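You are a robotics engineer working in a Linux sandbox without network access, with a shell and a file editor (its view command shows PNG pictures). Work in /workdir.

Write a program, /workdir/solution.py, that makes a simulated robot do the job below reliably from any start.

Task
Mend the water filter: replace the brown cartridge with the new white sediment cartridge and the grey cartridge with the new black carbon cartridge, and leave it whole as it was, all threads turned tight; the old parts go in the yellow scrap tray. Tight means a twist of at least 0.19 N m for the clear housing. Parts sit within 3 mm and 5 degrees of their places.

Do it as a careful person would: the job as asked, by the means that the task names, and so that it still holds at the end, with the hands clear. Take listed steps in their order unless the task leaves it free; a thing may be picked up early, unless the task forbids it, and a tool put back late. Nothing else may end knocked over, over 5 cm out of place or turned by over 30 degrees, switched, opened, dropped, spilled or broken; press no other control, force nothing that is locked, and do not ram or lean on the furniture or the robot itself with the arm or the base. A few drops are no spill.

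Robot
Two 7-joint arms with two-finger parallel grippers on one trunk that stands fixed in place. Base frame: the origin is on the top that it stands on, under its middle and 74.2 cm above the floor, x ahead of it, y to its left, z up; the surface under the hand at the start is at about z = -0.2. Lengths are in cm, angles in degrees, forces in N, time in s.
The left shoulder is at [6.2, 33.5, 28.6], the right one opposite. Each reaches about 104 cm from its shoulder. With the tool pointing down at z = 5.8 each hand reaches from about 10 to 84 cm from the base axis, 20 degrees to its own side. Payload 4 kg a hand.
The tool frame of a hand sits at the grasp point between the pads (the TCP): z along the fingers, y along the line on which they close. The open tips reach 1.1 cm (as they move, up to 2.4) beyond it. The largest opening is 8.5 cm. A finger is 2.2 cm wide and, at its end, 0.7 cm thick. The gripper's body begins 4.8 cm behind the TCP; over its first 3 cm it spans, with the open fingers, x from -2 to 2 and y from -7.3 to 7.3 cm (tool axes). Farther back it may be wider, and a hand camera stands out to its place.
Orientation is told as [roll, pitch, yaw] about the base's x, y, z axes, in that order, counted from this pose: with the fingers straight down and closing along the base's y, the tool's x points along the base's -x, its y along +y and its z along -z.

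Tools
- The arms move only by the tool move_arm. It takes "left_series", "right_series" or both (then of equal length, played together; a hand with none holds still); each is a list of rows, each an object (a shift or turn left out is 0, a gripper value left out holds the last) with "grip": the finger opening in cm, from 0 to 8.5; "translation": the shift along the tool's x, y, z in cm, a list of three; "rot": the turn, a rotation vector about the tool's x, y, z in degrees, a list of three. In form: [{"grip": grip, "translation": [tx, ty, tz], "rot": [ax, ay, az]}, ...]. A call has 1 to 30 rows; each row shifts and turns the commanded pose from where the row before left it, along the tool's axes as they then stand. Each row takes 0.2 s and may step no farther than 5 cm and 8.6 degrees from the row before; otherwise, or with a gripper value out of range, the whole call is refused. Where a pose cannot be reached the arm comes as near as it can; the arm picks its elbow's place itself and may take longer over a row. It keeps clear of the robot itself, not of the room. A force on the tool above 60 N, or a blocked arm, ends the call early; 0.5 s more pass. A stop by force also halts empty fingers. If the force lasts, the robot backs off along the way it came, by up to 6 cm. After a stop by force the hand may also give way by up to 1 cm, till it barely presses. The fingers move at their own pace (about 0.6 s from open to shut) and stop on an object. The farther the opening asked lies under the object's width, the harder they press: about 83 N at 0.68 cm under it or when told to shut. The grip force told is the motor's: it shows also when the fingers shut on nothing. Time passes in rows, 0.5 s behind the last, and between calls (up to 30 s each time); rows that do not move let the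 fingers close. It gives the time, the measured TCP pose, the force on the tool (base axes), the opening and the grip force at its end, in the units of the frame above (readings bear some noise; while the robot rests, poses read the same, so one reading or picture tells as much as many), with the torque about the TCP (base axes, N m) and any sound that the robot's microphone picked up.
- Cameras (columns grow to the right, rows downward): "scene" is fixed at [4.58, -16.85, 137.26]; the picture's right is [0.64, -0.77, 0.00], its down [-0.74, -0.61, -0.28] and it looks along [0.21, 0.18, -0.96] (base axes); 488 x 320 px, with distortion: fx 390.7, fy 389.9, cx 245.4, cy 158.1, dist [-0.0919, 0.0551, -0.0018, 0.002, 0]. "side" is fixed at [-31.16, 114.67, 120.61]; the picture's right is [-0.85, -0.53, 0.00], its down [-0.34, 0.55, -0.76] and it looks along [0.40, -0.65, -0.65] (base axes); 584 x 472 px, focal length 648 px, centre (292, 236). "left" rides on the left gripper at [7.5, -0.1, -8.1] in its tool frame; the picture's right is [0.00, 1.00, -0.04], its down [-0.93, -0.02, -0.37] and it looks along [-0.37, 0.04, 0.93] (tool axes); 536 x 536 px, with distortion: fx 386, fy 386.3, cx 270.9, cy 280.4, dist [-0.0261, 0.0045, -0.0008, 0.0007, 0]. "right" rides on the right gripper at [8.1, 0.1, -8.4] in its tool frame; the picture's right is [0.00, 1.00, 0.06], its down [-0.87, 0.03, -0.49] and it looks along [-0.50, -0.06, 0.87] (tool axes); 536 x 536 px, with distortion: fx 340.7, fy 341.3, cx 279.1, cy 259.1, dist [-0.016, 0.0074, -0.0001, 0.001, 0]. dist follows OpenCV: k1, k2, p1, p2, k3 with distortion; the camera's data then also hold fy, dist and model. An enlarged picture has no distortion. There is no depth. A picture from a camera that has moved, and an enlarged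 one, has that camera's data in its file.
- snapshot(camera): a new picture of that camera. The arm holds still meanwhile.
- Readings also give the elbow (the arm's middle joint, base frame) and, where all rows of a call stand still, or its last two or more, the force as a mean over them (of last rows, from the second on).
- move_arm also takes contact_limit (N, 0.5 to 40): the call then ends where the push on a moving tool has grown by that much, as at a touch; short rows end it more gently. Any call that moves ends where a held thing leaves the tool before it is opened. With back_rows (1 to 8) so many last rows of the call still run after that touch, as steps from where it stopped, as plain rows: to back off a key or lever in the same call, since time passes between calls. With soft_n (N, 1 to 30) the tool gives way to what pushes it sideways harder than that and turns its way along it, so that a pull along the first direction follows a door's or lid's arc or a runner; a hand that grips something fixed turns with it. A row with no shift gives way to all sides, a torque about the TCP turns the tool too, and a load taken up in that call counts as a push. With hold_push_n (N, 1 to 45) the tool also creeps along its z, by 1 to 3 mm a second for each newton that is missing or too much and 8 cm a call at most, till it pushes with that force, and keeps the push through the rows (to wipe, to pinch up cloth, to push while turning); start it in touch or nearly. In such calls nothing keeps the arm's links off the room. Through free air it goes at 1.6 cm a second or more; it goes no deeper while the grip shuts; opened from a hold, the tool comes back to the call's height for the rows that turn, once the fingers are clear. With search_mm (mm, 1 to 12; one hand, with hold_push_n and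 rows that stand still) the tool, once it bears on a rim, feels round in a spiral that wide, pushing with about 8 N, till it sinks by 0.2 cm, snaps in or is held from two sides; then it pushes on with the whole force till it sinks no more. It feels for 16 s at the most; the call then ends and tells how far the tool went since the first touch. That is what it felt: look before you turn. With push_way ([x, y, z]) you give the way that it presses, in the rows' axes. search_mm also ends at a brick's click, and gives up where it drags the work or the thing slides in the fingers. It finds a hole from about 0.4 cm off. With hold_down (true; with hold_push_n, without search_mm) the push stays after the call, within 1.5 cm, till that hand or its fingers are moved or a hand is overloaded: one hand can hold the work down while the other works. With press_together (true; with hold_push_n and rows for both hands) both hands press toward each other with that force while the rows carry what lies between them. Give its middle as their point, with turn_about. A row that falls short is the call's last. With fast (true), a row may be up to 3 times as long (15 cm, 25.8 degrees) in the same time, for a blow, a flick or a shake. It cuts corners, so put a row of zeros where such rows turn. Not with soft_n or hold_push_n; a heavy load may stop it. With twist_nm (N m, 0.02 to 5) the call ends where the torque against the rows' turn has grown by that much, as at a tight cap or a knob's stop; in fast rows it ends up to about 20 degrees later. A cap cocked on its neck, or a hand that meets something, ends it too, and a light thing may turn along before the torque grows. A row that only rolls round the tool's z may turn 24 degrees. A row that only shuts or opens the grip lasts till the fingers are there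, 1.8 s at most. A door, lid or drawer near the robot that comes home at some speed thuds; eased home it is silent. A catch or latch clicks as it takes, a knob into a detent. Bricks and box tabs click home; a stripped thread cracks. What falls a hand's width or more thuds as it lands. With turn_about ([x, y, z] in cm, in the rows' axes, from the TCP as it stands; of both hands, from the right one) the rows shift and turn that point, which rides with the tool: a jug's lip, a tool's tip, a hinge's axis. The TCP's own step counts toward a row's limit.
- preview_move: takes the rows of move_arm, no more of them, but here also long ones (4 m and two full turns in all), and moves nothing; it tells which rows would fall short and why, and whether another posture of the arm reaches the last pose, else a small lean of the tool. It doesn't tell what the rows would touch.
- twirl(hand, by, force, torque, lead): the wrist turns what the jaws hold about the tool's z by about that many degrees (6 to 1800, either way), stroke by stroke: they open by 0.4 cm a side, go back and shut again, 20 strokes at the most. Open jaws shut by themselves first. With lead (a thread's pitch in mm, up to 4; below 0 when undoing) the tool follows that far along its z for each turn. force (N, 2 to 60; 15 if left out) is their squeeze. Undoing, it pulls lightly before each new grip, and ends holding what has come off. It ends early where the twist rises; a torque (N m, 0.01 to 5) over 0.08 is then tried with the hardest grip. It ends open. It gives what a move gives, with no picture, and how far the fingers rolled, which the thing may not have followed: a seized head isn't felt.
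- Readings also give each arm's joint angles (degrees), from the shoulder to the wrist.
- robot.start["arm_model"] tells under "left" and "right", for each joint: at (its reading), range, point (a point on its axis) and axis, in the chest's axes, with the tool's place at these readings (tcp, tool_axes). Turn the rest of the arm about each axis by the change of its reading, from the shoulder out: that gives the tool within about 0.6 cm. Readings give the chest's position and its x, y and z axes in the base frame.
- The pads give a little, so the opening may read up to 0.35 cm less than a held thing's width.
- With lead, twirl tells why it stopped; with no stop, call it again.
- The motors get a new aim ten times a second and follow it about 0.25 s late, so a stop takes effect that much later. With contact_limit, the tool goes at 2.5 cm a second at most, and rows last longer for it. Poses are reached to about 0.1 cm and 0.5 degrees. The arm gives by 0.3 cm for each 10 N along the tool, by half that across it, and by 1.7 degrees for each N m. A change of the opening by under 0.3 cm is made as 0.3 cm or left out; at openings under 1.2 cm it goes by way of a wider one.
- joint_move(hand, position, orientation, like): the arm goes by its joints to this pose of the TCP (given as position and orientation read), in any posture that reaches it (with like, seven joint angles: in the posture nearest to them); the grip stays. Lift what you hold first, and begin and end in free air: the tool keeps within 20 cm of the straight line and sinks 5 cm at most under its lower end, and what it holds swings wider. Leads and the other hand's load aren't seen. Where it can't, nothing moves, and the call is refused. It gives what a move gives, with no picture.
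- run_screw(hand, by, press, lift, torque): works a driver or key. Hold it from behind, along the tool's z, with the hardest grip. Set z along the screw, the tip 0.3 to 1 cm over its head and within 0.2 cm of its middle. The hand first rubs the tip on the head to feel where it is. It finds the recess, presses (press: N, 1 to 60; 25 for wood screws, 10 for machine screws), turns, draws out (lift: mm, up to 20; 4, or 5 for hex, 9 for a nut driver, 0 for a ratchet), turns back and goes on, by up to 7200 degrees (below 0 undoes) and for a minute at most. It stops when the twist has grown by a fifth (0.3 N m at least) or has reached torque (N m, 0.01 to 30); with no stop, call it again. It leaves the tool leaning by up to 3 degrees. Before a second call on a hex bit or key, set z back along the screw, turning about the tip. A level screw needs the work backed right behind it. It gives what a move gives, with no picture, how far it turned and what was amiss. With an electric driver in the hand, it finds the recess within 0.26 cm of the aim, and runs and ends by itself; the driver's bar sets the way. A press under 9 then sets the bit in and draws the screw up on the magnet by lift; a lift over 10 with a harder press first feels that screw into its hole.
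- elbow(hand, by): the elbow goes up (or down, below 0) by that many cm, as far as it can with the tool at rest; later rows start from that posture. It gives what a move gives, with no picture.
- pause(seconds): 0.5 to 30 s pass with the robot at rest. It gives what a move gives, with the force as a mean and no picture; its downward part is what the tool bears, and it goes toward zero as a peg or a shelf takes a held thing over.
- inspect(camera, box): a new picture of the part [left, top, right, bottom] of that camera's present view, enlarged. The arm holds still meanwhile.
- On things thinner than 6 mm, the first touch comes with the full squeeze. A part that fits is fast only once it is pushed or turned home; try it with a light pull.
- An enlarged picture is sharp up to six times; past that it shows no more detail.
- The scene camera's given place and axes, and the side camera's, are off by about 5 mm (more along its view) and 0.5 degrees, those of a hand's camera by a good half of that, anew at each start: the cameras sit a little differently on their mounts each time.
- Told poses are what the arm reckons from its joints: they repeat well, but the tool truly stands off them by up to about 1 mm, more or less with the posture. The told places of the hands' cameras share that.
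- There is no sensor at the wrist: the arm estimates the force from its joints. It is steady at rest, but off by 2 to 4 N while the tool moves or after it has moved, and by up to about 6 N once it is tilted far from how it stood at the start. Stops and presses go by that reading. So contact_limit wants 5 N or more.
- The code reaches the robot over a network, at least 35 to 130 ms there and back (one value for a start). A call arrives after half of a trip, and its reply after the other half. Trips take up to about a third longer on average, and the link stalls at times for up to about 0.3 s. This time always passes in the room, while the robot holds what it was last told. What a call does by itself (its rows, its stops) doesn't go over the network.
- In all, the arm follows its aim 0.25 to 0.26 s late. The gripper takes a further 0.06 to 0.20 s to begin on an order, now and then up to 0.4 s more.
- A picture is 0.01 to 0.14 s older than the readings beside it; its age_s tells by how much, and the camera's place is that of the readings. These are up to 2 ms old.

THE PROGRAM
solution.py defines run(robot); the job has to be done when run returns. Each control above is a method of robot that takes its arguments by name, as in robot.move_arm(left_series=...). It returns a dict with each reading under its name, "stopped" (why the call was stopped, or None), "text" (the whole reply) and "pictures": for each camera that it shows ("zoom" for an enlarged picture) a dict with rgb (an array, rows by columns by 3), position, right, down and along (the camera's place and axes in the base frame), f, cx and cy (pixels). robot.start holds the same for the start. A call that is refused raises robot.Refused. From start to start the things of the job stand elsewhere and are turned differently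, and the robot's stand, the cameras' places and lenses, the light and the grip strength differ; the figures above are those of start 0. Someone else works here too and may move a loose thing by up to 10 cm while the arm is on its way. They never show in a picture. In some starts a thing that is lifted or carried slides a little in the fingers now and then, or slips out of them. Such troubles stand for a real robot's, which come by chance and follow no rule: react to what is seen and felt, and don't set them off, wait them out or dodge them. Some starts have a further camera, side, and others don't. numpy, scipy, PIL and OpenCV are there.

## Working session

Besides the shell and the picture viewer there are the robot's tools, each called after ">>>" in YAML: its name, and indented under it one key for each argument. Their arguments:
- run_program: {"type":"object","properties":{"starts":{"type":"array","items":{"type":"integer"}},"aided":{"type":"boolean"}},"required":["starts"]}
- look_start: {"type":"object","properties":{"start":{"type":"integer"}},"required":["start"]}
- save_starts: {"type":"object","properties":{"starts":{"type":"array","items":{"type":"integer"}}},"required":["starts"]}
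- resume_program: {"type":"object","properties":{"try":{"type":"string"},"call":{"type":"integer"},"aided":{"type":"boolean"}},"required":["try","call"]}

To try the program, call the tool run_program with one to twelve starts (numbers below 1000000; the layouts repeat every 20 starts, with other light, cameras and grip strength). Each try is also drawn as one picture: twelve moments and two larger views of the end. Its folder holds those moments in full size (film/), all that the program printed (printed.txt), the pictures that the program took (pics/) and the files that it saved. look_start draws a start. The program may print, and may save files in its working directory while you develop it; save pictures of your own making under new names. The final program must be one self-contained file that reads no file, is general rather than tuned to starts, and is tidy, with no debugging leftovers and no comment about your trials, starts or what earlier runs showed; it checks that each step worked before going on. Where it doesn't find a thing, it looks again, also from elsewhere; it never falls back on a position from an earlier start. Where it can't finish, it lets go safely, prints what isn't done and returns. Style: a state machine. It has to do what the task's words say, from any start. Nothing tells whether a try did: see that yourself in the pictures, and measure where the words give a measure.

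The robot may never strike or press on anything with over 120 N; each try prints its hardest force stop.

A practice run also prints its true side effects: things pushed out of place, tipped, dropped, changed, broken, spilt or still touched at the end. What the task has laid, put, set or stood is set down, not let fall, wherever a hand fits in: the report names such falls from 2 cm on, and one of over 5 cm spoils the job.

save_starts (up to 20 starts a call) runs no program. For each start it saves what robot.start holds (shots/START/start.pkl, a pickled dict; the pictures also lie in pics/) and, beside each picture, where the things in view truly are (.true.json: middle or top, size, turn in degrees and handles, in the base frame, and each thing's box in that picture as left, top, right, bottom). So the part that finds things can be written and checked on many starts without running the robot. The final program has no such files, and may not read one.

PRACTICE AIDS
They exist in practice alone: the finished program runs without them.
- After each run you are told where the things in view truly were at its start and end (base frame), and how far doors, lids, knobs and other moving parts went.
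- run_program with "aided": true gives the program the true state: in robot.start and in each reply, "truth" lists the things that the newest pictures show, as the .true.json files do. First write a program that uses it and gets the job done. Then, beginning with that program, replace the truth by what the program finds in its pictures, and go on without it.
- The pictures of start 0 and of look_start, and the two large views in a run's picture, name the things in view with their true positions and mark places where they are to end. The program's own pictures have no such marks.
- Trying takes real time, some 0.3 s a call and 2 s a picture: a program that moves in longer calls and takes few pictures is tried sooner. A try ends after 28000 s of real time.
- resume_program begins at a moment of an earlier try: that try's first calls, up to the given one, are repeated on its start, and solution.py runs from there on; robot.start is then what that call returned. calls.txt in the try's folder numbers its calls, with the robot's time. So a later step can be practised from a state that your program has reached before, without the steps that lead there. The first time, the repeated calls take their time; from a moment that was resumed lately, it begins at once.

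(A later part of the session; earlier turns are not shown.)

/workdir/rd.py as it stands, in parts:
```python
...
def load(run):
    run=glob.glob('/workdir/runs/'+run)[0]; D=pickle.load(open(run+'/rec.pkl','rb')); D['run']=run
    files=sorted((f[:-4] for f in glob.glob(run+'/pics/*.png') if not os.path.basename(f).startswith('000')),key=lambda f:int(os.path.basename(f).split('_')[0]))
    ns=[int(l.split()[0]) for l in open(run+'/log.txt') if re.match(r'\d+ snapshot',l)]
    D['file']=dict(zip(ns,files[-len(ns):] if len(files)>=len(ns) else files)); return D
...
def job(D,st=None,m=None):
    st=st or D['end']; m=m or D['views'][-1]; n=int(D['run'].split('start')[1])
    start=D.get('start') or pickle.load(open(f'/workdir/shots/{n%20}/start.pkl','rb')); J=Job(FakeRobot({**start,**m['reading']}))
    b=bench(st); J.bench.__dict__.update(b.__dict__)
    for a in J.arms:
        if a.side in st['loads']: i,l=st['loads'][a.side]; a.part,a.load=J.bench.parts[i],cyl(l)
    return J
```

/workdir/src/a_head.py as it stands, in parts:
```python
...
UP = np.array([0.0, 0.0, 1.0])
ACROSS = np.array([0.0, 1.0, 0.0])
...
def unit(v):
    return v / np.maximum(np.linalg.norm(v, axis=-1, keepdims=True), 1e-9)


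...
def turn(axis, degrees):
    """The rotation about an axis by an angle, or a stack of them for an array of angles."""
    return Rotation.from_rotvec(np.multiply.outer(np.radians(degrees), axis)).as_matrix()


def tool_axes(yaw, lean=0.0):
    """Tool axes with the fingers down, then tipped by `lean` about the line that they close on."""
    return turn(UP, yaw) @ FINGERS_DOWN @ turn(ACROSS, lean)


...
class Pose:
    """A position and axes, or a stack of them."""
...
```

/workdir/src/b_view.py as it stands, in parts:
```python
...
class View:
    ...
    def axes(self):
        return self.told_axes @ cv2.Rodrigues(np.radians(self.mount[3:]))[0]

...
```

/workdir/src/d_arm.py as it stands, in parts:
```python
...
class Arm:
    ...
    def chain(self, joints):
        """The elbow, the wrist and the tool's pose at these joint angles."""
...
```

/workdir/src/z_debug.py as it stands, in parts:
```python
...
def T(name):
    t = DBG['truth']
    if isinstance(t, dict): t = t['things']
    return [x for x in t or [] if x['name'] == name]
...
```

```bash
cd /workdir && grep -h "contact_l': 40" runs/01[6-9]*/log.txt | sed "s/'hardest[^']*', //; s/'stops so far[^']*'//; s/; the commanded.*one//" | cut -c1-260 | awk '{ $2=""; print }' | sed "s/{'contact_l': 40}//; s/move_ //" | head -100
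```

```text
175  l 20  [39.87, -0.88, 20.19] [0.1, 0.1, 156.0] F [1.4, -0.8, -0.5] Tz -0.08 w 3.15 g 43 j3 0 j7 -21 ['heard: pop']
194  l 20  [40.56, -11.92, 20.22] [-0.1, 0.2, 132.0] F [1.2, -1.3, -0.4] Tz 0.06 w 3.15 g 48 j3 0 j7 -4 ['heard: pop']
200  l 20  [38.61, 6.88, 19.54] [0.1, 0.1, 168.0] F [-1.8, 0.8, -0.1] Tz -0.05 w 3.0 g 31 j3 0 j7 -27 ['heard: pop']
179  r 20  [39.41, 0.67, 21.17] [0.4, 0.2, -132.0] F [1.7, -0.6, -0.7] Tz -0.07 w 3.33 g 26 j3 -2 j7 2 ['heard: pop']
174  r 20  [36.77, 7.65, 18.97] [0.2, -0.1, -132.0] F [-2.2, 0.1, -0.5] Tz -0.01 w 2.97 g 71 j3 -1 j7 -5 ['heard: pop']
196  r 20  [37.31, -2.47, 18.97] [-0.3, 0.2, 180.0] F [-0.2, 1.0, 0.7] Tz -0.11 w 2.97 g 71 j3 0 j7 -44 ['heard: pop']
174  r 20  [35.46, -5.68, 19.74] [-0.1, 0.1, -132.1] F [-0.4, -1.8, 0.4] Tz -0.22 w 3.12 g 86 j3 -3 j7 4 ['heard: pop']
194  r 20  [34.58, -16.42, 19.74] [-0.1, 0.0, -144.0] F [-1.5, -1.0, -0.2] Tz -0.11 w 3.16 g 87 j3 0 j7 6 ['heard: pop']
175  l 20  [40.01, -0.75, 20.28] [-0.2, 0.2, 155.7] F [-0.1, -0.3, -1.9] Tz -0.04 w 3.15 g 43 j3 1 j7 -20 ['heard: pop']
195  l 20  [40.5, -11.85, 20.35] [0.0, 0.2, 132.3] F [-0.3, -1.3, -1.5] Tz -0.01 w 3.15 g 44 j3 1 j7 -4 ['heard: pop']
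197  l 20  [38.59, 6.87, 19.63] [0.2, 0.2, 155.8] F [0.2, 0.0, -1.7] Tz -0.15 w 3.05 g 29 j3 -1 j7 -15 ['heard: pop']
217  l 20  [38.63, -3.8, 19.63] [0.0, -0.1, 132.0] F [0.8, 1.0, -1.3] Tz -0.02 w 3.05 g 33 j3 -2 j7 -1 ['heard: pop']
199  r 20  [37.37, -0.84, 18.89] [0.1, 0.3, -132.3] F [1.0, -2.0, -0.2] Tz 0.03 w 3.0 g 49 j3 0 j7 2 ['heard: pop']
220  r 21  [39.15, -10.99, 18.75] [0.0, 0.2, -168.0] F [0.2, -3.0, -0.3] Tz -0.08 w 3.0 g 53 j3 -1 j7 -22 ['heard: pop']
193  r 20  [37.55, 7.38, 19.83] [0.0, 0.0, -132.0] F [0.1, -0.9, -0.8] Tz -0.17 w 3.12 g 70 j3 0 j7 -4 ['heard: pop']
213  r 20  [38.5, -3.37, 19.79] [0.1, -0.1, -156.1] F [-1.6, 0.2, -1.6] Tz -0.12 w 3.07 g 65 j3 -1 j7 -19 ['heard: pop']
173  l 20  [43.01, 4.2, 18.91] [0.0, -0.3, 143.7] F [-0.4, 2.7, -3.5] Tz -0.12 w 3.04 g 41 j3 -2 j7 -3 ['heard: pop', 'hardest press of base, trunk or arm so far: 37 N']
194  l 21  [53.47, 4.95, 18.76] [0.2, 0.1, 180.0] F [0.8, 1.1, -2.6] Tz -0.14 w 3.04 g 42 j3 -2 j7 -31 ['heard: pop', 'hardest press of base, trunk or arm so far: 38 N']
177  r 20  [39.47, 0.74, 21.21] [0.0, -0.2, -132.0] F [0.0, 0.2, -0.5] Tz -0.08 w 3.33 g 27 j3 -1 j7 2 ['heard: pop']
198  r 20  [37.32, -10.82, 21.18] [0.3, 0.1, -144.1] F [3.2, -1.4, -1.3] Tz -0.02 w 3.39 g 29 j3 -1 j7 0 ['heard: pop']
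175  l 20  [34.72, 5.4, 20.96] [0.0, 0.1, 132.1] F [0.6, 0.7, -0.2] Tz 0.01 w 3.32 g 58 j3 -2 j7 3 ['heard: pop']
197  l 20  [31.82, -5.92, 20.97] [0.0, 0.0, 120.0] F [-0.3, -0.2, -1.0] Tz 0.02 w 3.4 g 64 j3 -1 j7 3 ['heard: pop']
180  r 20  [36.72, 7.76, 18.89] [-0.3, 0.1, -132.1] F [-1.2, -0.1, -0.2] Tz -0.14 w 2.96 g 75 j3 0 j7 -5 ['heard: pop']
200  r 20  [37.31, -2.36, 18.95] [0.0, 0.1, 180.0] F [0.8, -0.1, -1.5] Tz -0.11 w 2.96 g 74 j3 0 j7 -44 ['heard: pop']
177  l 20  [36.1, 12.73, 19.41] [0.1, 0.2, 143.8] F [0.6, 1.6, -1.0] Tz -0.11 w 3.08 g 29 j3 -1 j7 2 ['heard: pop']
197  l 20  [35.82, 1.97, 19.48] [0.1, 0.0, 131.7] F [-1.1, 2.2, -2.3] Tz -0.25 w 3.12 g 31 j3 -2 j7 2 ['heard: pop']
178  l 20  [33.58, 3.24, 20.06] [0.1, 0.1, 156.1] F [2.0, -1.8, -2.1] Tz -0.04 w 3.24 g 40 j3 0 j7 -23 ['heard: pop']
198  l 20  [33.29, -7.89, 19.98] [0.4, 0.1, 119.6] F [0.4, -1.1, -1.4] Tz -0.06 w 3.2 g 40 j3 -2 j7 4 ['heard: pop']
175  r 20  [36.96, 2.84, 19.85] [0.3, 0.0, -131.9] F [-0.5, -0.9, -0.2] Tz -0.3 w 3.17 g 40 j3 -2 j7 -2 ['heard: pop']
195  r 20  [40.54, -7.61, 19.9] [0.0, 0.0, -144.1] F [-0.7, -1.5, -0.6] Tz -0.21 w 3.17 g 40 j3 0 j7 0 ['heard: pop']
183  l 20  [42.05, 1.29, 19.61] [-0.2, 0.0, 155.7] F [-0.2, -1.1, -1.7] Tz 0.04 w 3.04 g 28 j3 -1 j7 -17 ['heard: pop']
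204  l 20  [42.05, -9.32, 19.51] [-0.4, -0.2, 132.4] F [-0.6, -2.2, -1.1] Tz -0.01 w 3.08 g 30 j3 0 j7 -2 ['heard: pop']
176  l 20  [34.42, 5.55, 19.01] [0.0, 0.0, 168.1] F [-0.8, 0.3, 0.6] Tz -0.01 w 2.89 g 66 j3 0 j7 -32 ['head pan, tilt: [-6.1, 61.7]', 'heard: pop']
196  l 20  [34.41, -4.77, 19.03] [0.2, 0.2, 131.7] F [-1.7, 0.8, 0.3] Tz 0.03 w 2.96 g 71 j3 -2 j7 -5 ['head pan, tilt: [-6.1, 61.7]', 'heard: pop']
178  l 20  [40.3, 3.47, 20.69] [0.3, 0.4, 143.9] F [-1.0, 0.1, -1.2] Tz 0.01 w 3.24 g 43 j3 0 j7 -4 ['heard: pop']
198  l 20  [44.25, -7.21, 20.7] [-0.3, 0.1, 132.4] F [-1.6, -0.6, 0.6] Tz -0.1 w 3.28 g 46 j3 -1 j7 0 ['heard: pop']
175  r 20  [35.75, -10.27, 19.22] [-0.1, 0.0, -144.5] F [0.0, 0.0, -0.8] Tz -0.11 w 3.17 g 46 j3 0 j7 -2 ['heard: pop']
197  r 20  [34.7, -21.09, 19.19] [0.0, -0.1, -155.8] F [0.2, -0.3, -2.9] Tz -0.17 w 3.11 g 47 j3 -1 j7 2 ['heard: pop']
171  l 20  [39.5, 1.31, 18.8] [0.2, -0.2, 156.1] F [-0.4, 2.4, 1.4] Tz -0.14 w 2.99 g 42 j3 -1 j7 -19 ['heard: pop']
191  l 20  [40.06, -9.28, 18.75] [0.1, -0.1, 132.0] F [-1.4, 0.5, -0.8] Tz -0.16 w 2.99 g 46 j3 0 j7 -3 ['heard: pop']
177  l 20  [37.9, 7.3, 21.05] [0.2, 0.3, 144.3] F [-0.6, 1.5, -0.9] Tz -0.04 w 3.32 g 90 j3 1 j7 -2 ['heard: pop']
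197  l 20  [36.28, -4.22, 20.92] [-0.3, 0.2, 131.8] F [0.1, 0.8, -3.2] Tz -0.06 w 3.37 g 83 j3 0 j7 -3 ['heard: pop']
171  r 20  [36.68, -0.12, 18.73] [0.2, -0.1, -131.7] F [-2.7, -0.3, 0.4] Tz -0.08 w 2.96 g 37 j3 -1 j7 1 ['heard: pop']
191  r 20  [37.17, -10.35, 18.69] [-0.2, 0.3, -120.3] F [-1.5, 1.0, 1.0] Tz -0.01 w 2.88 g 36 j3 -2 j7 23 ['heard: pop']
175  r 20  [35.67, -10.28, 19.26] [-0.1, 0.3, -144.2] F [0.4, -0.9, -1.3] Tz -0.05 w 3.17 g 47 j3 -1 j7 -1 ['heard: pop']
196  r 20  [34.79, -21.3, 19.22] [0.2, 0.5, -156.0] F [0.5, -0.1, -2.1] Tz -0.24 w 3.11 g 42 j3 -3 j7 1 ['heard: pop']
179  l 20  [42.22, 6.0, 20.42] [0.1, 0.2, 144.0] F [1.4, 0.5, -2.6] Tz -0.14 w 3.29 g 83 j3 0 j7 0 ['heard: pop']
199  l 20  [39.15, -5.09, 20.34] [-0.1, -0.2, 131.7] F [0.9, 0.4, -1.4] Tz -0.19 w 3.24 g 72 j3 -1 j7 -1 ['heard: pop']
174  r 20  [35.5, -5.71, 19.86] [0.0, -0.1, -132.0] F [-0.2, -0.2, -0.4] Tz -0.14 w 3.12 g 60 j3 -2 j7 5 ['heard: pop']
195  r 20  [34.65, -16.51, 19.84] [0.0, -0.1, -143.9] F [-0.7, 1.4, 0.5] Tz -0.06 w 3.16 g 62 j3 -2 j7 6 ['heard: pop']
176  l 20  [40.0, -0.9, 17.25] [-0.2, -0.4, 156.0] F [7.0, -0.3, -6.2] Tz -0.28 w 3.15 g 36 j3 0 j7 -21 stopped in row 17 (left hand): the force on the tool changed by as much as was asked; the commanded pose now lies on the row's li
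188  l 20  [39.82, -0.83, 17.52] [-0.4, 0.0, 144.1] F [5.6, 2.1, 0.2] Tz -0.21 w 3.15 g 42 j3 -2 j7 -10 stopped in row 18 (left hand): the force on the tool changed by as much as was asked; the commanded pose now lies on the row's li
202  l 20  [39.92, -0.87, 20.29] [-0.5, 0.3, 132.0] F [-0.2, 0.4, -1.5] Tz -0.13 w 3.15 g 39 j3 -2 j7 2
222  l 20  [40.39, -11.89, 17.29] [-0.2, -1.3, 131.6] F [4.7, -7.6, -27.7] Tz -0.07 w 3.15 g 39 j3 0 j7 -4
175  l 20  [36.06, 12.8, 19.36] [-0.3, 0.2, 143.7] F [0.4, -0.3, -0.2] Tz -0.18 w 3.09 g 46 j3 -1 j7 2 ['heard: pop']
195  l 20  [35.83, 2.06, 19.39] [0.2, 0.1, 132.1] F [-0.6, 0.4, -1.1] Tz -0.11 w 3.12 g 49 j3 -2 j7 1 ['heard: pop']
179  l 20  [33.35, 3.62, 17.58] [-0.4, -0.1, 168.1] F [4.8, 1.7, 1.9] Tz 0.04 w 3.2 g 69 j3 1 j7 -35 stopped in row 16 (left hand): the force on the tool changed by as much as was asked; the commanded pose now lies on the row's line,
191  l 20  [33.49, 3.64, 20.15] [-0.1, 0.2, 168.2] F [-1.4, 1.1, 0.0] Tz 0.0 w 3.2 g 77 j3 -1 j7 -35
211  l 20  [33.28, -7.61, 20.0] [0.3, 0.2, 120.0] F [-2.2, 0.4, 0.8] Tz 0.08 w 2.21 g 0 j3 0 j7 4 stopped in row 19 (left hand): the held thing left the tool
248  l 20  [33.29, -7.58, 20.18] [-0.2, 0.4, 60.0] F [-1.5, -0.4, -0.3] Tz 0.04 w 3.2 g 63 j3 -3 j7 63 ['heard: pop']
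195  l 20  [38.42, 6.96, 16.81] [-0.3, -0.5, 168.0] F [7.3, 1.6, -4.9] Tz 0.04 w 2.99 g 53 j3 -1 j7 -27 stopped in row 16 (left hand): the force on the tool changed by as much as was asked; the commanded pose now lies on the row's li
207  l 20  [38.58, 6.98, 16.6] [0.0, -0.2, 96.1] F [6.4, 1.2, -5.4] Tz 0.18 w 3.04 g 59 j3 -2 j7 44 stopped in row 16 (left hand): the force on the tool changed by as much as was asked; the commanded pose now lies on the row's line,
219  l 20  [38.84, 7.07, 16.67] [0.0, -0.3, 59.8] F [1.6, 3.9, -9.6] Tz 0.27 w 2.99 g 53 j3 -2 j7 80 stopped in row 14 (left hand): the force on the tool changed by as much as was asked; the commanded pose now lies on the row's line,
232  l 20  [38.6, 7.08, 16.74] [0.0, 0.1, 24.3] F [5.5, 1.4, -7.6] Tz 0.26 w 3.04 g 56 j3 -2 j7 117 stopped in row 16 (left hand): the force on the tool changed by as much as was asked; the commanded pose now lies on the row's line,
246  l 20  [38.48, 7.11, 16.69] [-0.3, 0.0, -132.0] F [4.6, 1.3, -7.0] Tz 0.34 w 3.04 g 55 j3 2 j7 -86 stopped in row 16 (left hand): the force on the tool changed by as much as was asked; the commanded pose now lies on the row's lin
260  l 20  [38.48, 7.15, 16.58] [0.1, -0.1, 83.9] F [5.7, 1.3, -5.4] Tz -0.02 w 3.04 g 55 j3 -2 j7 57 stopped in row 16 (left hand): the force on the tool changed by as much as was asked; the commanded pose now lies on the row's line
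276  l 20  [38.58, 7.17, 16.66] [-0.2, 0.2, -108.0] F [3.4, 1.7, -7.0] Tz 0.16 w 3.04 g 53 j3 0 j7 -110 stopped in row 15 (left hand): the force on the tool changed by as much as was asked; the commanded pose now lies on the row's li
288  l 20  [38.44, 7.13, 16.64] [-0.1, 0.1, 24.0] F [6.2, 1.0, -6.6] Tz 0.17 w 3.04 g 62 j3 -2 j7 117 stopped in row 15 (left hand): the force on the tool changed by as much as was asked; the commanded pose now lies on the row's line
195  r 20  [37.62, 7.4, 19.71] [0.0, 0.0, -132.0] F [2.2, 0.0, -1.9] Tz 0.19 w 3.12 g 52 j3 0 j7 -4 ['heard: pop']
224  r 20  [38.53, -3.44, 19.74] [-0.1, 0.3, -155.7] F [0.7, 0.9, -2.1] Tz 0.15 w 3.08 g 46 j3 -1 j7 -18 ['heard: pop']
289  l 20  [42.91, 4.23, 18.92] [-0.2, 0.3, 144.0] F [-0.5, 0.0, -0.4] Tz -0.12 w 3.0 g 64 j3 -2 j7 -3 ['heard: pop', ]
324  l 21  [53.29, 5.41, 15.89] [-0.4, -1.8, 144.6] F [8.2, -3.1, -28.0] Tz -0.02 w 3.0 g 64 j3 -1 j7 4 []
198  r 20  [37.47, -0.61, 18.74] [0.2, -0.1, -132.2] F [0.5, 2.1, -0.9] Tz 0.17 w 2.99 g 62 j3 0 j7 2 ['heard: pop']
219  r 21  [39.26, -10.86, 18.72] [0.0, -0.2, -168.0] F [-0.2, 1.9, -0.8] Tz 0.03 w 2.99 g 62 j3 0 j7 -22 ['heard: pop']
199  r 20  [37.37, -0.85, 18.83] [0.1, 0.2, -131.7] F [1.9, -0.5, 0.1] Tz -0.18 w 2.99 g 44 j3 -1 j7 2 ['heard: pop']
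221  r 20  [39.19, -11.05, 18.79] [-0.1, -0.3, -144.0] F [1.1, -0.3, -0.3] Tz -0.2 w 2.99 g 41 j3 -1 j7 3 ['heard: pop']
```

```bash
cd /workdir && diff runs/018_start0/solution.py runs/019_start230/solution.py | cut -c1-200; for r in runs/01[7-9]*; do echo -n "$r: "; grep -h "heard.*snap" $r/log.txt | sed -E "s/.*\{'(hold_push|contact_l)': ([0-9.]*).*F \[[^,]*,[^,]*, ([^]]*)\].*/\1 \2 (\3)/" | tr '\n' ';'; echo; done
```

```text
193a194,199
>     @property
>     def core(self):
>         """Three points on the axis, about which balls of its radius fill it."""
>         span = max(self.height / 2 - self.radius, 0)
>         return self.centre[..., None, :] + self.axis[..., None, :] * np.array([[-span], [0], [span]])
> 
510,513c516,517
<     def free(shapes):
<         span = max(model.height / 2 - model.radius, 0)
<         cores = shapes.centre[..., None, :] + shapes.axis[..., None, :] * np.array([[-span], [0], [span]])
<         return np.min([thing.distance(cores) for thing in taken], axis=(0, -1)) > 0.5 * min(model.radius, model.height / 2)
---
>     def free(shape):
>         return min(thing.distance(shape.core).min() for thing in taken) > 0.5 * min(model.radius, model.height / 2)
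706a711
>         self.snapped = False    # whether the last sound of a push fit was that of going home
713a719,721
>         sounds = " ".join(line for line in reply["text"].splitlines() if line.startswith("heard"))
>         if "snap" in sounds or "pop" in sounds:
>             self.snapped = sounds.rfind("snap") > sounds.rfind("pop")
894d901
<         """Push with a force; returns whether something snapped home."""
896,899d902
<         return self.heard("snap")
< 
<     def heard(self, sound):
<         return any("heard" in line and sound in line for line in self.link.readings["text"].splitlines())
931c934,935
<         self.tight = False
---
>         self.turned = 0.0       # how far the housing has been screwed on since it was last off
>         self.tight = self.crooked = False
1025a1030,1036
> @dataclass
> class Grasp:
>     arm: Arm
>     pose: Pose
>     opening: float
> 
> 
1027c1038
<     return min(2 * shape.radius + 2.4, WIDE_OPEN)
---
>     return min(2 * shape.radius + 2.0, WIDE_OPEN)
1030c1041
< def grasps(part, lean, skew=0):
---
> def grasps(part, lean, skew=0, bank=0, aside=0):
1033c1044,1045
<     With a skew they are turned about the vertical; a lying part then swivels into the closing fingers.
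---
>     For a lying part in a tight place they may be skewed about the vertical, banked about its axis
>     or set aside; it then swivels or rolls into the closing fingers.
1046,1047c1058,1069
<     axes = turn(UP, skew) @ frames @ turn(ACROSS, lean)
<     return Pose(pivot - axes[..., 2] * (fingertip(2 * shape.radius) - behind), axes)
---
>     axes = turn(UP, skew) @ frames @ turn(UP, bank) @ turn(ACROSS, lean)
>     return Pose(pivot + axes @ [0, aside, behind - fingertip(2 * shape.radius)], axes)
> 
> 
> def grasp_styles(shape, leans):
>     """Rows of (cost, lean, skew, bank, aside) for taking a part, the plainest first."""
>     if shape.upright:
>         return sorted((0.3 * abs(lean), lean, 0, 0, 0) for lean in leans)
>     slack = (WIDE_OPEN - open_width(shape)) / 2
>     return sorted((60 * (abs(lean) > STEEPEST_LEAN) + 6 * abs(skew) + 9 * abs(bank) + 5 * abs(aside),
>                    lean, 14 * skew, 14 * bank, slack * aside)
>                   for lean in leans for skew, bank, aside in product((-1, 0, 1), repeat=3))
1119a1142,1146
>         if abs(standing_lean(load)) > STEEPEST_LEAN:
>             # A part that is laid down needs room at its top end, to be taken from there and stood up.
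>             laid = load.out_of(poses)
>             retakes = Pose(laid.top + UP * 2, tool_axes(np.degrees(np.arctan2(laid.axis[:, 1], laid.axis[:, 0])), 45))
>             costs += np.minimum(self.column_costs(arm, retakes, open_width(load), level, obstacles), 50)
1123,1124c1150,1152
<         """The arm and the grasp with which to bring a part to one of the points that `targets(arm)` lists."""
<         best = (BLOCKED, None, None)
---
>         """The best grasp for bringing a part to one of the targets, which are points with their costs, or None."""
>         feet, foot_costs = targets
>         lowest, best = BLOCKED, None
1126,1127c1154,1155
<         beside = part.seat.parts if part.place is Place.SEATED else [part]
<         for arm in arms:
---
>         beside = part.seat.parts if level_distance(part.shape.centre, self.bench.socket(part.seat)) < 1 else [part]
>         for arm in arms if len(feet) else ():
1129,1135c1157,1163
<             feet, foot_costs = targets(arm)
<             for lean, skew in product(leans if len(feet) else (), (0,) if part.shape.upright else (0, 14, -14)):
<                 poses = grasps(part, lean, skew)
<                 costs = self.column_costs(arm, poses, open_width(part.shape), level, obstacles) + 0.4 * abs(skew)
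<                 costs += 0.3 * abs(lean) if part.shape.upright else 60 * (abs(lean) > STEEPEST_LEAN)
<                 costs += 0.1 * level_distance(arm.shoulder, part.shape.centre) + self.variety * self.random.random()
<                 if costs.min() < best[0]:
---
>             for cost, lean, skew, bank, aside in grasp_styles(part.shape, leans):
>                 cost += 0.1 * level_distance(arm.shoulder, part.shape.centre) + self.variety * self.random.random()
>                 if cost >= lowest:
>                     continue
>                 poses, opening = grasps(part, lean, skew, bank, aside), open_width(part.shape) + 2 * abs(aside)
>                 costs = cost + self.column_costs(arm, poses, opening, level, obstacles)
>                 if costs.min() < lowest:
1137,1140c1165,1188
<                     cost = costs.min() + self.best_placement(arm, in_hand(part, pose), feet, foot_costs,
<                                                              [part, *without])[0]
<                     best = min(best, (cost, arm, pose), key=lambda option: option[0])
<         return best[1:]
---
>                     cost = costs.min() + self.best_placement(arm, in_hand(part, pose), feet, foot_costs, [part, *without])[0]
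>                     if cost < lowest:
>                         lowest, best = cost, Grasp(arm, pose, opening)
>         return best
> 
>     def best_nudge(self, part):
>         """How shut fingers best bear on top of a part, and the way in which to roll or drag it into the open."""
>         shape, things = part.shape, self.bench.things([part])
>         ways = turn(UP, np.arange(0, 360, 20))[..., 0]
>         cores = shape.core + (ways[:, None] * np.arange(2, 22, 2)[:, None])[:, :, None]
>         gaps, room = (np.min([thing.distance(cores + UP * height) for thing in things], (0, 3)) for height in (0, 7))
>         passable = np.minimum.accumulate(gaps, 1) > min(shape.radius, shape.height / 2) - 0.3
>         merit = (np.minimum(gaps, 6) + np.minimum(room, 11) - np.arange(10) / 4) * passable
>         way = ways[int(np.argmax(merit.max(1) + 0.2 * gaps[:, 0]))]
>         leans = np.repeat([0, 20, 40, -20], 12)
>         axes = tool_axes(np.tile(np.arange(0, 360, 30), 4), leans)
>         poses = Pose(shape.centre + UP * (shape.rise + 1.2) - 0.5 * way - axes[..., 2] * fingertip(0), axes)
>         options = []
>         for arm in self.arms:
>             costs = self.column_costs(arm, poses, 0, shape.centre[2], things + [self.parked_body(self.other(arm))])
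>             costs += 0.2 * np.abs(leans)
>             options.append((costs.min(), Grasp(arm, poses[int(np.argmin(costs))], 0)))
>         cost, grasp = min(options, key=lambda option: option[0])
>         return grasp if cost < BLOCKED else None, way
1188a1237,1241
>     def brace_room(self, arm, pose):
>         """The room that an arm needs to press on the deck from this pose; its hand sags as it presses."""
>         sagged = pose.turned(turn(unit(np.cross(pose.axes[:, 2], UP)), 5), pose.position)
>         return arm.balls(arm.solve(Pose.stack([pose, sagged])), 0)
> 
1201c1254
<         for index in np.argsort(costs)[:12]:
---
>         for index in np.argsort(costs)[:30]:
1203c1256
<                 body = arm.balls(arm.solve(poses[index]), 0)
---
>                 body = self.brace_room(arm, poses[index])
1220a1274,1283
>     def routes(self, arm, goal):
>         """Lists of joint angles that lead to a pose: the plain ones first, then detours with the arm drawn in."""
>         start, end, rest = arm.joints, arm.solve(goal), arm.solve(self.rest_pose(arm))
>         onward, inward = self.random.random((2, 60, 7))
>         detours = (start + (end - start) * onward) * (1 - inward) + rest * inward
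>         detours[:, 0], detours[:, 2] = start[0] + (end - start)[0] * onward[:, 0], 0
>         for detour, lift in product([[], [rest], *detours[:, None]], (0, 7, 14)):
>             stops = [arm.solve(arm.pose.raised(lift)), *detour, arm.solve(goal.raised(lift))] if lift else detour
>             yield [start, *filter(arm.reaches, stops), end]
> 
1225d1287
<         rest = self.rest_pose(arm)
1227,1229c1289
<         for lift, detour in product((0, 7, 14), ([], [rest])):
<             stops = ([arm.pose.raised(lift), *detour, goal.raised(lift)] if lift else detour) + [goal]
<             route = [arm.joints] + [joints for joints in arm.solve(Pose.stack(stops)) if arm.reaches(joints)]
---
>         for index, route in enumerate(self.routes(arm, goal)):
1231,1233c1291,1294
<             cost = crowding(arm.balls(samples, arm.opening, arm.load), obstacles, 2).max() + len(route) + lift / 10
<             cost += 0.3 * self.variety * self.random.random()
<             best = min(best, (cost, route), key=lambda option: option[0])
---
>             cost = crowding(arm.balls(samples, arm.opening, arm.load), obstacles, 2).max() + len(route)
>             best = min(best, (cost + 0.3 * self.variety * self.random.random(), route), key=lambda option: option[0])
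>             if best[0] < 3 + index / 20:
>                 break
1426,1428c1487,1491
<         """Correct the pose of a part that lies about; it may have been moved a little way."""
<         score, shape = refine_level(views, part.kind, part.shape)
<         if score > CONFIRMED:
---
>         """Correct the pose of a part that lies about; it may have been moved, even between two pictures."""
>         _, shape = refine_level(views, part.kind, part.shape)
>         stack = replace(shape, centre=shape.centre[None], axis=shape.axis[None])
>         witnesses = views if part.place is Place.SCRAPPED else views[-1:]
>         if likeness(witnesses, replace(part.kind, colour="any"), stack, 0.06, 24)[0] > CONFIRMED:
1430c1493
<         elif not self.pick_out(part, views, part.shape.centre, 13):
---
>         else:
1518a1582
>     FREE = auto()
1534c1598
<     TRIES_PER_STEP = 7
---
>     TRIES_PER_STEP = 8
1546a1611
>         self.moved_apart = set()
1557c1622
<             if self.tries[state, self.part] > self.TRIES_PER_STEP * (3 if state is State.RECOVER else 1):
---
>             if self.tries[state, self.part] > self.TRIES_PER_STEP * (3 if state in (State.RECOVER, State.STAND, State.FIND) else 1):
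1562c1627
<         except Setback as setback:
---
>         except (Setback, ValueError) as setback:
1570,1575c1635
<         options = [(*self.pilot.best_brace(self.pilot.other(arm)), arm) for arm in self.arms]
<         _, pose, fitter = min(options, key=lambda option: option[0])
<         if pose is None:
<             raise Setback("neither hand can hold the filter down")
<         holder = self.pilot.other(fitter)
<         self.fitter, self.brace_room = fitter, holder.balls(holder.solve(pose), 0)
---
>         self.share_out_work()
1583c1643
<                   if seat.housing.place is seated and not (seat.new.place is seat.cap.place is seated)]
---
>                   if seat.housing.place is seated and (seat.crooked or not seat.new.place is seat.cap.place is seated)]
1615d1674
<         part = self.part
1617,1618c1676,1696
<         arm, grasp = self.pilot.best_grasp(part, self.arms, leans, self.parking(part))
<         if arm is None:
---
>         grasp = self.pilot.best_grasp(self.part, self.arms, leans, self.parking(self.part))
>         if grasp is None:
>             return State.FREE
>         self.take(self.part, grasp)
>         self.park(grasp.arm)
>         return State.DECIDE
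> 
>     def free(self):
>         """Make room round a part that no hand can get at: move its neighbour, or nudge it into the open."""
>         bench, part = self.bench, self.part
>         if part is part.seat.old and bench.in_tray(part):
>             part.place = Place.SCRAPPED
>             return State.DECIDE
>         for other in sorted(bench.parts, key=lambda other: other.shape.distance(part.shape.core).min()):
>             near = other.shape.distance(part.shape.core).min() < 3 + other.shape.height
>             if other is not part and other.place is Place.LOOSE and near and (part, other) not in self.moved_apart:
>                 self.moved_apart.add((part, other))
>                 self.part = other
>                 return State.STAND
>         grasp, way = self.pilot.best_nudge(part)
>         if grasp is None:
1620,1621c1698,1706
<         self.take(arm, part, grasp)
<         self.park(arm)
---
>         arm = grasp.arm
>         self.reach_for(part, grasp)
>         down = (-UP @ arm.pose.axes).tolist()
>         slides = part.shape.upright or abs(way @ part.shape.axis) > 0.9
>         arm.press(TOUCH, push_way=down)
>         arm.move(arm.pose.shifted(way * (6 if slides else 3)), 0.2, hold_push_n=TOUCH, push_way=down)
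>         part.place = Place.LOST
>         self.pilot.rise(arm)
>         return State.DECIDE
1625c1710
<         self.take(arm, housing, self.start_of_stroke(housing, -1))
---
>         self.take(housing, self.start_of_stroke(housing, -1))
1637c1722,1723
<         housing.place, housing.seat.tight = Place.HELD, False
---
>         housing.place, housing.seat.turned = Place.HELD, 0.0
>         housing.seat.tight = housing.seat.crooked = False
1644c1730
<         _, grasp = self.pilot.best_grasp(cap, [arm], (0,), lambda _: self.seat_spot(cap), cap.seat.parts)
---
>         grasp = self.pilot.best_grasp(cap, [arm], (0,), self.seat_spot(cap), cap.seat.parts)
1645a1732
>             self.share_out_work()
1647c1734
<         self.take(arm, cap, grasp)
---
>         self.take(cap, grasp)
1655,1656c1742,1744
<         arm, grasp = self.pilot.best_grasp(part, self.arms, (0, 20, -20, 40, -40), lambda _: self.pilot.tray_spots(part))
<         if arm is None and part.place is Place.LOOSE:
---
>         grasp = self.pilot.best_grasp(part, self.arms, (0, 20, -20, 40, -40), self.pilot.tray_spots(part))
>         if grasp is None:
>             part.place = Place.LOOSE
1658,1660c1746,1747
<         if arm is None:
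<             raise Setback(f"no hand can bring the {part.kind.name} to the tray")
<         self.take(arm, part, grasp)
---
>         arm = grasp.arm
>         self.take(part, grasp)
1677,1678c1764,1765
<         arm, grasp = self.pilot.best_grasp(part, arms, (0,), lambda _: self.seat_spot(part), part.seat.parts)
<         if arm is None and self.pilot.holder:
---
>         grasp = self.pilot.best_grasp(part, arms, (0,), self.seat_spot(part), part.seat.parts)
>         if grasp is None and self.pilot.holder:
1681c1768
<         if arm is None:
---
>         if grasp is None:
1683c1770,1771
<         self.take(arm, part, grasp)
---
>         arm = grasp.arm
>         self.take(part, grasp)
1684a1773
>         arm.link.snapped = False
1690,1691c1779,1780
<         if part.kind is CAP and not any(arm.press(force) for force in (22, 33, 44)):
<             raise Setback("the cap did not snap home")
---
>         if part.kind is CAP:
>             self.press_home(arm)
1696,1697c1785,1786
<         """Screw a housing down until it twice running withstands the twist."""
<         arm, housing = self.fitter, self.part
---
>         """Screw a housing down until it twice running withstands the twist; an early stop means a crossed thread."""
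>         arm, housing, seat = self.fitter, self.part, self.part.seat
1699c1788
<             self.take(arm, housing, self.start_of_stroke(housing, 1))
---
>             self.take(housing, self.start_of_stroke(housing, 1))
1705a1795
>                 seat.turned += rolled - rolled_before
1708a1799,1800
>                     seat.crooked = seat.turned < THREAD_TURN / 2
>                     seat.tight = not seat.crooked
1710d1801
<                     housing.seat.tight = True
1751a1843,1851
>     def share_out_work(self):
>         """Choose which arm turns the housings and which one holds the filter down."""
>         pilot = self.pilot
>         pilot.release()
>         _, pose, holder = min(((*pilot.best_brace(arm), arm) for arm in self.arms), key=lambda option: option[0])
>         if pose is None:
>             raise Setback("neither hand can hold the filter down")
>         self.fitter, self.brace_room = pilot.other(holder), pilot.brace_room(holder, pose)
> 
1753c1853
<         return lambda _: self.pilot.parking_spots(self.fitter, part, self.brace_room)
---
>         return self.pilot.parking_spots(self.fitter, part, self.brace_room)
1777a1878
>             self.share_out_work()
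1783c1884
<         arm.press(BRACE_FORCE, 16, push_way=(-UP @ pose.axes).tolist(), soft_n=2, hold_down=True)
---
>         arm.press(BRACE_FORCE, 11, push_way=(-UP @ pose.axes).tolist(), soft_n=2, hold_down=True)
1791a1893
>             self.share_out_work()
1793c1895
<         return middle.turned(turn(UP, way * self.stroke / 2), middle.position)
---
>         return Grasp(self.fitter, middle.turned(turn(UP, way * self.stroke / 2), middle.position), open_width(housing.shape))
1795,1796c1897,1899
<     def take(self, arm, part, grasp):
<         """Go to a part, see where exactly it is by now, and close the fingers on it."""
---
>     def reach_for(self, part, grasp):
>         """Go to a part, see where exactly it is by now, and bring the fingers down to it."""
>         arm, pose, planned = grasp.arm, grasp.pose, part.shape
1798,1801c1901,1903
<         planned = part.shape
<         arm.grip(open_width(planned))
<         clear = planned.centre[2] + planned.rise + 4.5 - grasp.position[2]
<         views = self.eyes.approach(arm, grasp.raised(clear))
---
>         arm.grip(grasp.opening)
>         clear = max(planned.centre[2] + planned.rise + 4.5 - pose.position[2], 3)
>         views = self.eyes.approach(arm, pose.raised(clear))
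1810,1814c1912,1919
<         grasp = grasp.turned(turn(UP, swivel), planned.centre).shifted(shift)
<         arm.glide(grasp.raised(clear - 0.7))
<         if arm.feel(grasp) and arm.pose.position[2] > grasp.position[2] + 0.5:
<             raise Setback(f"the fingers touched something on their way round the {part.kind.name}")
<         self.close_fingers(arm, part)
---
>         pose = pose.turned(turn(UP, swivel), planned.centre).shifted(shift)
>         arm.glide(pose.raised(clear - 0.7))
>         if arm.feel(pose) and arm.pose.position[2] > pose.position[2] + 0.5:
>             raise Setback(f"the fingers touched something on their way to the {part.kind.name}")
> 
>     def take(self, part, grasp):
>         self.reach_for(part, grasp)
>         self.close_fingers(grasp.arm, part)
1854c1959
<         self.set_down(arm, self.placement(arm, self.parking(arm.part)(arm)), Place.LOOSE)
---
>         self.set_down(arm, self.placement(arm, self.parking(arm.part)), Place.LOOSE)
1879c1984
<             tallest, rest, pose = CAP.seat_level + CAP.height, 1.5, self.start_of_stroke(part, 1)
---
>             tallest, rest, pose = CAP.seat_level + CAP.height, 1.5, self.start_of_stroke(part, 1).pose
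1895a2001,2008
> 
>     def press_home(self, arm):
>         """Press the held cap harder and harder until it has been heard to snap onto its post."""
>         for force in (14, 20, 27, 35, 44):
>             arm.press(force)
>             if arm.link.snapped:
>                 return
>         raise Setback("the cap did not snap home")
runs/017_start200: hold_push 33 (33.5);hold_push 44 (44.4);
runs/017_start201: hold_push 33 (33.2);hold_push 33 (32.9);
runs/017_start202: hold_push 22 (21.3);hold_push 33 (32.6);
runs/017_start206: hold_push 22 (22.8);hold_push 22 (22.4);
runs/017_start207: hold_push 22 (20.1);hold_push 22 (21.9);
runs/017_start209: hold_push 22 (20.7);hold_push 22 (21.7);
runs/017_start210: hold_push 22 (21.0);hold_push 22 (20.6);
runs/017_start211: hold_push 33 (33.1);hold_push 22 (22.7);
runs/017_start213: 
runs/017_start214: hold_push 22 (21.6);hold_push 22 (20.9);
runs/018_start0: hold_push 22 (22.0);hold_push 22 (21.7);
runs/018_start203: 
runs/018_start204: hold_push 22 (22.7);hold_push 22 (22.6);
runs/018_start205: hold_push 33 (32.9);hold_push 33 (32.3);
runs/018_start208: hold_push 8 (1.6);contact_l 6.0 (-3.2);hold_push 22 (21.8);hold_push 22 (20.9);
runs/018_start212: hold_push 22 (23.4);hold_push 22 (21.3);
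runs/018_start213: hold_push 22 (21.9);hold_push 33 (33.0);
runs/018_start215: hold_push 33 (31.6);hold_push 22 (21.6);
runs/018_start216: contact_l 6.0 (-2.7);contact_l 6.0 (-0.5);contact_l 6.0 (-1.4);contact_l 6.0 (-1.6);hold_push 22 (21.2);contact_l 6.0 (-1.3);contact_l 6.0 (0.1);contact_l 6.0 (0.5);contact_l 6.0 (-1.0);contact_l 6.0 (1.0);contact_l 6.0 (1.0);contact_l 6.0 (-0.2);
runs/018_start217: hold_push 22 (21.0);hold_push 22 (21.4);
runs/018_start218: hold_push 22 (22.6);hold_push 22 (20.6);
runs/018_start7: 
runs/019_start203: hold_push 27 (25.5);hold_push 27 (26.9);
runs/019_start216: contact_l 6.0 (-2.3);contact_l 6.0 (-0.6);
runs/019_start219: hold_push 14 (15.8);hold_push 14 (13.7);
runs/019_start221: hold_push 14 (13.2);hold_push 27 (26.6);
runs/019_start222: hold_push 44 (44.3);hold_push 35 (34.7);
runs/019_start224: hold_push 44 (43.6);hold_push 44 (44.6);
runs/019_start225: hold_push 44 (43.4);hold_push 44 (43.0);
runs/019_start226: 
runs/019_start229: hold_push 44 (42.0);hold_push 35 (32.4);
runs/019_start230: 
runs/019_start27: hold_push 44 (43.9);hold_push 44 (45.7);
runs/019_start7: hold_push 27 (26.3);hold_push 35 (33.7);
```

```bash
cd /workdir && for s in 222 225; do echo == $s; awk '/== UNCAP/{c++} /== SCRAP/{exit} c>=1' runs/019_start$s/log.txt | grep -v snapshot | grep -E "'contact_l': 40|heard|blocked|SETBACK|hold_push" | sed "s/'hardest[^']*', //; s/'stops so far[^']*'//; s/the force on the tool changed.*tool got/FORCE/; s/; the commanded.*one//" | cut -c1-260; done
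```

```text
== 222
176 t426 move_ l 20 {'contact_l': 40} [40.0, -0.9, 17.25] [-0.2, -0.4, 156.0] F [7.0, -0.3, -6.2] Tz -0.28 w 3.15 g 36 j3 0 j7 -21 stopped in row 17 (left hand): FORCE 
SETBACK the cap does not come off
188 t452 move_ l 20 {'contact_l': 40} [39.82, -0.83, 17.52] [-0.4, 0.0, 144.1] F [5.6, 2.1, 0.2] Tz -0.21 w 3.15 g 42 j3 -2 j7 -10 stopped in row 18 (left hand): FORCE ['heard: pop']
SETBACK the cap does not come off
202 t478 move_ l 20 {'contact_l': 40} [39.92, -0.87, 20.29] [-0.5, 0.3, 132.0] F [-0.2, 0.4, -1.5] Tz -0.13 w 3.15 g 39 j3 -2 j7 2  
222 t523 move_ l 20 {'contact_l': 40} [40.39, -11.89, 17.29] [-0.2, -1.3, 131.6] F [4.7, -7.6, -27.7] Tz -0.07 w 3.15 g 39 j3 0 j7 -4  
223 t524 move_ l 4  [40.01, -12.01, 17.34] [0.1, -6.8, 130.9] F [4.9, -7.7, -12.4] Tz -0.33 w 3.15 g 38 j3 -1 j7 -4 stopped in row 4 (left hand): the arm was blocked []
SETBACK the hand was stopped on its way up
224 t526 move_ l 4  [39.61, -11.65, 18.02] [0.1, -11.3, 130.9] F [2.6, -5.8, -13.1] Tz -0.28 w 3.15 g 39 j3 -1 j7 -4 stopped in row 4 (left hand): the arm was blocked []
SETBACK the hand was stopped on its way up
225 t528 move_ l 4  [39.27, -11.32, 18.56] [0.5, -15.4, 130.9] F [2.5, -5.2, -12.4] Tz -0.17 w 3.15 g 39 j3 -1 j7 -4 stopped in row 4 (left hand): the arm was blocked []
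SETBACK the hand was stopped on its way up
226 t530 move_ l 3  [38.84, -11.08, 18.97] [1.0, -19.2, 130.7] F [1.7, -5.2, -12.1] Tz -0.28 w 3.15 g 39 j3 -2 j7 -4 stopped in row 3 (left hand): the arm was blocked []
SETBACK the hand was stopped on its way up
227 t532 move_ l 3  [38.52, -10.89, 19.28] [1.6, -22.7, 130.6] F [2.3, -4.9, -13.4] Tz -0.21 w 3.15 g 39 j3 -2 j7 -4 stopped in row 3 (left hand): the arm was blocked []
SETBACK the hand was stopped on its way up
228 t533 move_ l 3  [38.22, -10.76, 19.51] [2.4, -26.0, 130.3] F [2.4, -5.4, -12.5] Tz -0.13 w 3.15 g 39 j3 -2 j7 -4 stopped in row 3 (left hand): the arm was blocked []
SETBACK the hand was stopped on its way up
229 t535 move_ l 3  [38.09, -10.62, 19.62] [3.4, -27.8, 129.8] F [2.1, -5.5, -13.2] Tz -0.23 w 3.15 g 39 j3 -3 j7 -4 stopped in row 3 (left hand): the arm was blocked ['left hand out of reach, approached as far as the arm can: row 3 (row 3: joint 6 at its end 
SETBACK the hand was stopped on its way up
233 t540 joint l 0  [39.75, -7.95, 22.78] [11.2, -15.3, 109.8] F [-1.6, 0.7, 0.0] Tz -0.13 w 3.15 g 37 j3 3 j7 22 stopped (left hand): the arm was blocked ['heard: pop', ]
SETBACK the arm was stopped on its way
== 225
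179 t429 move_ l 20 {'contact_l': 40} [33.35, 3.62, 17.58] [-0.4, -0.1, 168.1] F [4.8, 1.7, 1.9] Tz 0.04 w 3.2 g 69 j3 1 j7 -35 stopped in row 16 (left hand): FORCE ['heard: pop']
SETBACK the cap does not come off
191 t455 move_ l 20 {'contact_l': 40} [33.49, 3.64, 20.15] [-0.1, 0.2, 168.2] F [-1.4, 1.1, 0.0] Tz 0.0 w 3.2 g 77 j3 -1 j7 -35  
211 t500 move_ l 20 {'contact_l': 40} [33.28, -7.61, 20.0] [0.3, 0.2, 120.0] F [-2.2, 0.4, 0.8] Tz 0.08 w 2.21 g 0 j3 0 j7 4 stopped in row 19 (left hand): the held thing left the tool 
SETBACK the blue end cap slipped out of the fingers
236 t555 move_ r 11 {'hold_push': 30.0} [29.18, -0.39, 6.54] [-53.1, -13.9, 31.0] F [-2.4, 1.1, 31.3] Tz 0.3 w 0.0 g 62 j3 2 j7 98  
248 t579 move_ l 20 {'contact_l': 40} [33.29, -7.58, 20.18] [-0.2, 0.4, 60.0] F [-1.5, -0.4, -0.3] Tz 0.04 w 3.2 g 63 j3 -3 j7 63  ['heard: pop']
```

```bash
cd /workdir && cat > t19.py <<'E'
from rd import *
np.set_printoptions(precision=1,suppress=True,linewidth=200)
D=load('019_start230'); J=job(D); L,R=J.arms
print(L.lengths,L.shoulder,L.limits.T)
def solve(arm,pose,swivel):
    upper,fore,hand=arm.lengths; q=arm.solve(pose); elbow,wrist,_=arm.chain(q); sign=arm.sign
    S=turn(unit(wrist-arm.shoulder),swivel)
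    A=S@turn(UP,-sign*q[0])@turn(ACROSS,q[1])
    a,b,c=Rotation.from_matrix(A).as_euler('ZYZ',degrees=True)
    if abs(c)>135: a,b,c=a-180*np.sign(a),-b,c-180*np.sign(c)
    W=(A@turn(ACROSS,q[3])).T@pose.axes
    return np.array([-sign*a,b,sign*c,q[3],sign*np.degrees(np.arctan2(W[1,2],W[0,2])),np.degrees(np.arccos(W[2,2])),sign*np.degrees(np.arctan2(-W[2,1],W[2,0]))])
def torques(arm,q,F):
    sign=arm.sign; e,w,p=arm.chain(q); s=arm.shoulder; t=p.position
    M=[(1.1636,s+unit(e-s)*9.96,1),(1.1636,s+unit(e-s)*32.8,2),(.93,e+unit(w-e)*7.55,3),(.678,e+unit(w-e)*27.2,4),(.678,w+unit(t-w)*4.55,5),(.5,w+unit(t-w)*14.1,6),(1.15,w+unit(t-w)*22.7,6)]
    A=np.eye(3); out=[]
    for i,(ax,ang,pt) in enumerate([(UP,-sign*q[0],s),(ACROSS,q[1],s),(UP,sign*q[2],s),(ACROSS,q[3],e),(UP,sign*q[4],e),(ACROSS,q[5],w)]):
        a=A@ax; A=A@turn(ax,ang)
        out.append((sum(a@np.cross(c-pt,UP*m*9.81) for m,c,k in M if k>=i)+a@np.cross(t-pt,F))/100)
    return np.array(out)
LIM=np.array([39,39,39,39,9,9.])
def strength(arm,q):
    g=torques(arm,q,np.zeros(3)); u=torques(arm,q,UP)-g
    f=np.where(abs(u)>1e-4,(np.sign(u)*LIM-g)/np.where(abs(u)>1e-4,u,1),999); return f.min(),f.argmin()+1
if __name__=='__main__':
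  for p,F in (((53.29,5.41,15.89),(-8.2,3.1,28)),((40.39,-11.89,17.29),(-4.7,7.6,27.7)),((40,-.9,17.25),(-10,0,40))):
    print(torques(L,L.solve(Pose(np.array(p),tool_axes(140))),np.array(F)))
  for r in (42,48,52,57,61,66):
    print('r',r)
    for lean in (0,10,20,30):
        pose=Pose(L.shoulder*[1,1,0]+[r,0,16.5],tool_axes(0,-lean)); 
        assert lean==0 or pose.axes[0,2]>0
        row=[]
        for sw in (0,30,45,60,75,90):
            q=solve(L,pose,sw); assert np.linalg.norm(L.chain(q)[2].position-pose.position)<.1
            f,j=strength(L,q); row.append(f'{f:4.0f}/J{j}')
        print('  lean',lean,*row, q)
E
python3 t19.py
```

```text
[42.1 31.4 31. ] [ 6.  33.  28.6] [[-170.  -121.  -170.    25.  -170.    12.  -167. ]
 [ 170.   121.   170.   143.5  170.   114.   167. ]]
[ -0.8 -36.3  -0.7 -12.6  -0.4   2.7]
[  0.5 -37.4   0.4 -13.1   0.3   2.8]
[ -3.4 -37.3  -3.3 -15.5  -1.9   2.2]
r 42
  lean 0   54/J2   71/J2   79/J2   81/J2   79/J2   73/J2 [  44.1   72.1  106.6  104.   -68.3  100.9 -115.4]
  lean 10   58/J2   87/J2   97/J2   97/J2   91/J2   82/J2 [  47.7   71.3  109.4  114.1  -74.3   95.7 -109.6]
  lean 20   62/J2  105/J2  112/J5   89/J5   79/J5   76/J5 [  50.4   71.   111.5  124.1  -81.8   91.8 -102.6]
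  lean 30   47/J6  105/J5   71/J5   56/J5   49/J5   47/J5 [ 52.   71.1 112.5 134.  -91.   89.9 -94.1]
r 48
  lean 0   42/J2   50/J2   55/J2   57/J2   56/J2   53/J2 [  39.5   73.1  103.5   92.2  -72.2  102.2 -123.5]
  lean 10   45/J2   59/J2   66/J2   68/J2   66/J2   61/J2 [  43.7   72.7  105.9  103.2  -78.2   96.2 -117.4]
  lean 20   49/J2   69/J2   78/J2   79/J2   75/J2   69/J2 [  47.1   72.8  107.6  113.9  -85.9   91.6 -110.5]
  lean 30   47/J6   78/J2   73/J5   57/J5   50/J5   48/J5 [  49.4   73.6  108.3  124.1  -95.5   88.8 -102.6]
r 52
  lean 0   35/J2   40/J2   44/J2   45/J2   45/J2   43/J2 [  36.    73.7  101.6   83.5  -74.7  102.9 -129.2]
  lean 10   38/J2   47/J2   52/J2   54/J2   53/J2   50/J2 [  40.7   73.3  103.8   95.4  -80.3   96.3 -122.8]
  lean 20   41/J2   55/J2   61/J2   63/J2   62/J2   57/J2 [  44.5   73.7  105.4  106.6  -87.9   91.  -115.7]
  lean 30   44/J2   62/J2   69/J2   59/J5   52/J5   50/J5 [  47.4   74.7  106.   117.2  -97.7   87.5 -107.9]
r 57
  lean 0   28/J2   31/J2   33/J2   34/J2   34/J2   33/J2 [  31.    74.2   99.3   71.4  -77.6  103.6 -136.9]
  lean 10   31/J2   36/J2   39/J2   41/J2   41/J2   39/J2 [  36.5   74.   101.5   84.7  -82.6   96.2 -129.7]
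  lean 20   34/J2   42/J2   46/J2   48/J2   48/J2   45/J2 [  40.9   74.5  103.    96.9  -89.9   90.1 -122.3]
  lean 30   36/J2   47/J2   53/J2   55/J2   54/J2   51/J2 [  44.4   75.8  103.5  108.   -99.5   85.6 -114.4]
r 61
  lean 0   23/J2   25/J2   26/J2   27/J2   27/J2   26/J2 [  26.3   74.5   97.5   60.1  -80.   104.  -143.9]
  lean 10   26/J2   29/J2   31/J2   33/J2   33/J2   31/J2 [  32.6   74.4   99.7   75.3  -84.2   96.  -135.7]
  lean 20   29/J2   34/J2   37/J2   39/J2   39/J2   37/J2 [  37.7   75.1  101.3   88.5  -91.1   89.2 -127.7]
  lean 30   31/J2   38/J2   43/J2   45/J2   44/J2   42/J2 [  41.7   76.4  101.8  100.2 -100.5   84.  -119.5]
r 66
  lean 0   18/J2   19/J2   19/J2   19/J2   19/J2   19/J2 [  18.7   74.9   95.    42.5  -83.3  104.5 -154.7]
  lean 10   21/J2   22/J2   23/J2   24/J2   24/J2   24/J2 [  26.9   74.9   97.6   61.7  -86.    95.6 -144. ]
  lean 20   23/J2   26/J2   28/J2   29/J2   29/J2   28/J2 [  33.1   75.6   99.2   76.9  -92.1   87.9 -135. ]
  lean 30   25/J2   30/J2   33/J2   34/J2   35/J2   33/J2 [  37.8   77.    99.9   89.8 -101.1   81.8 -126.1]
```

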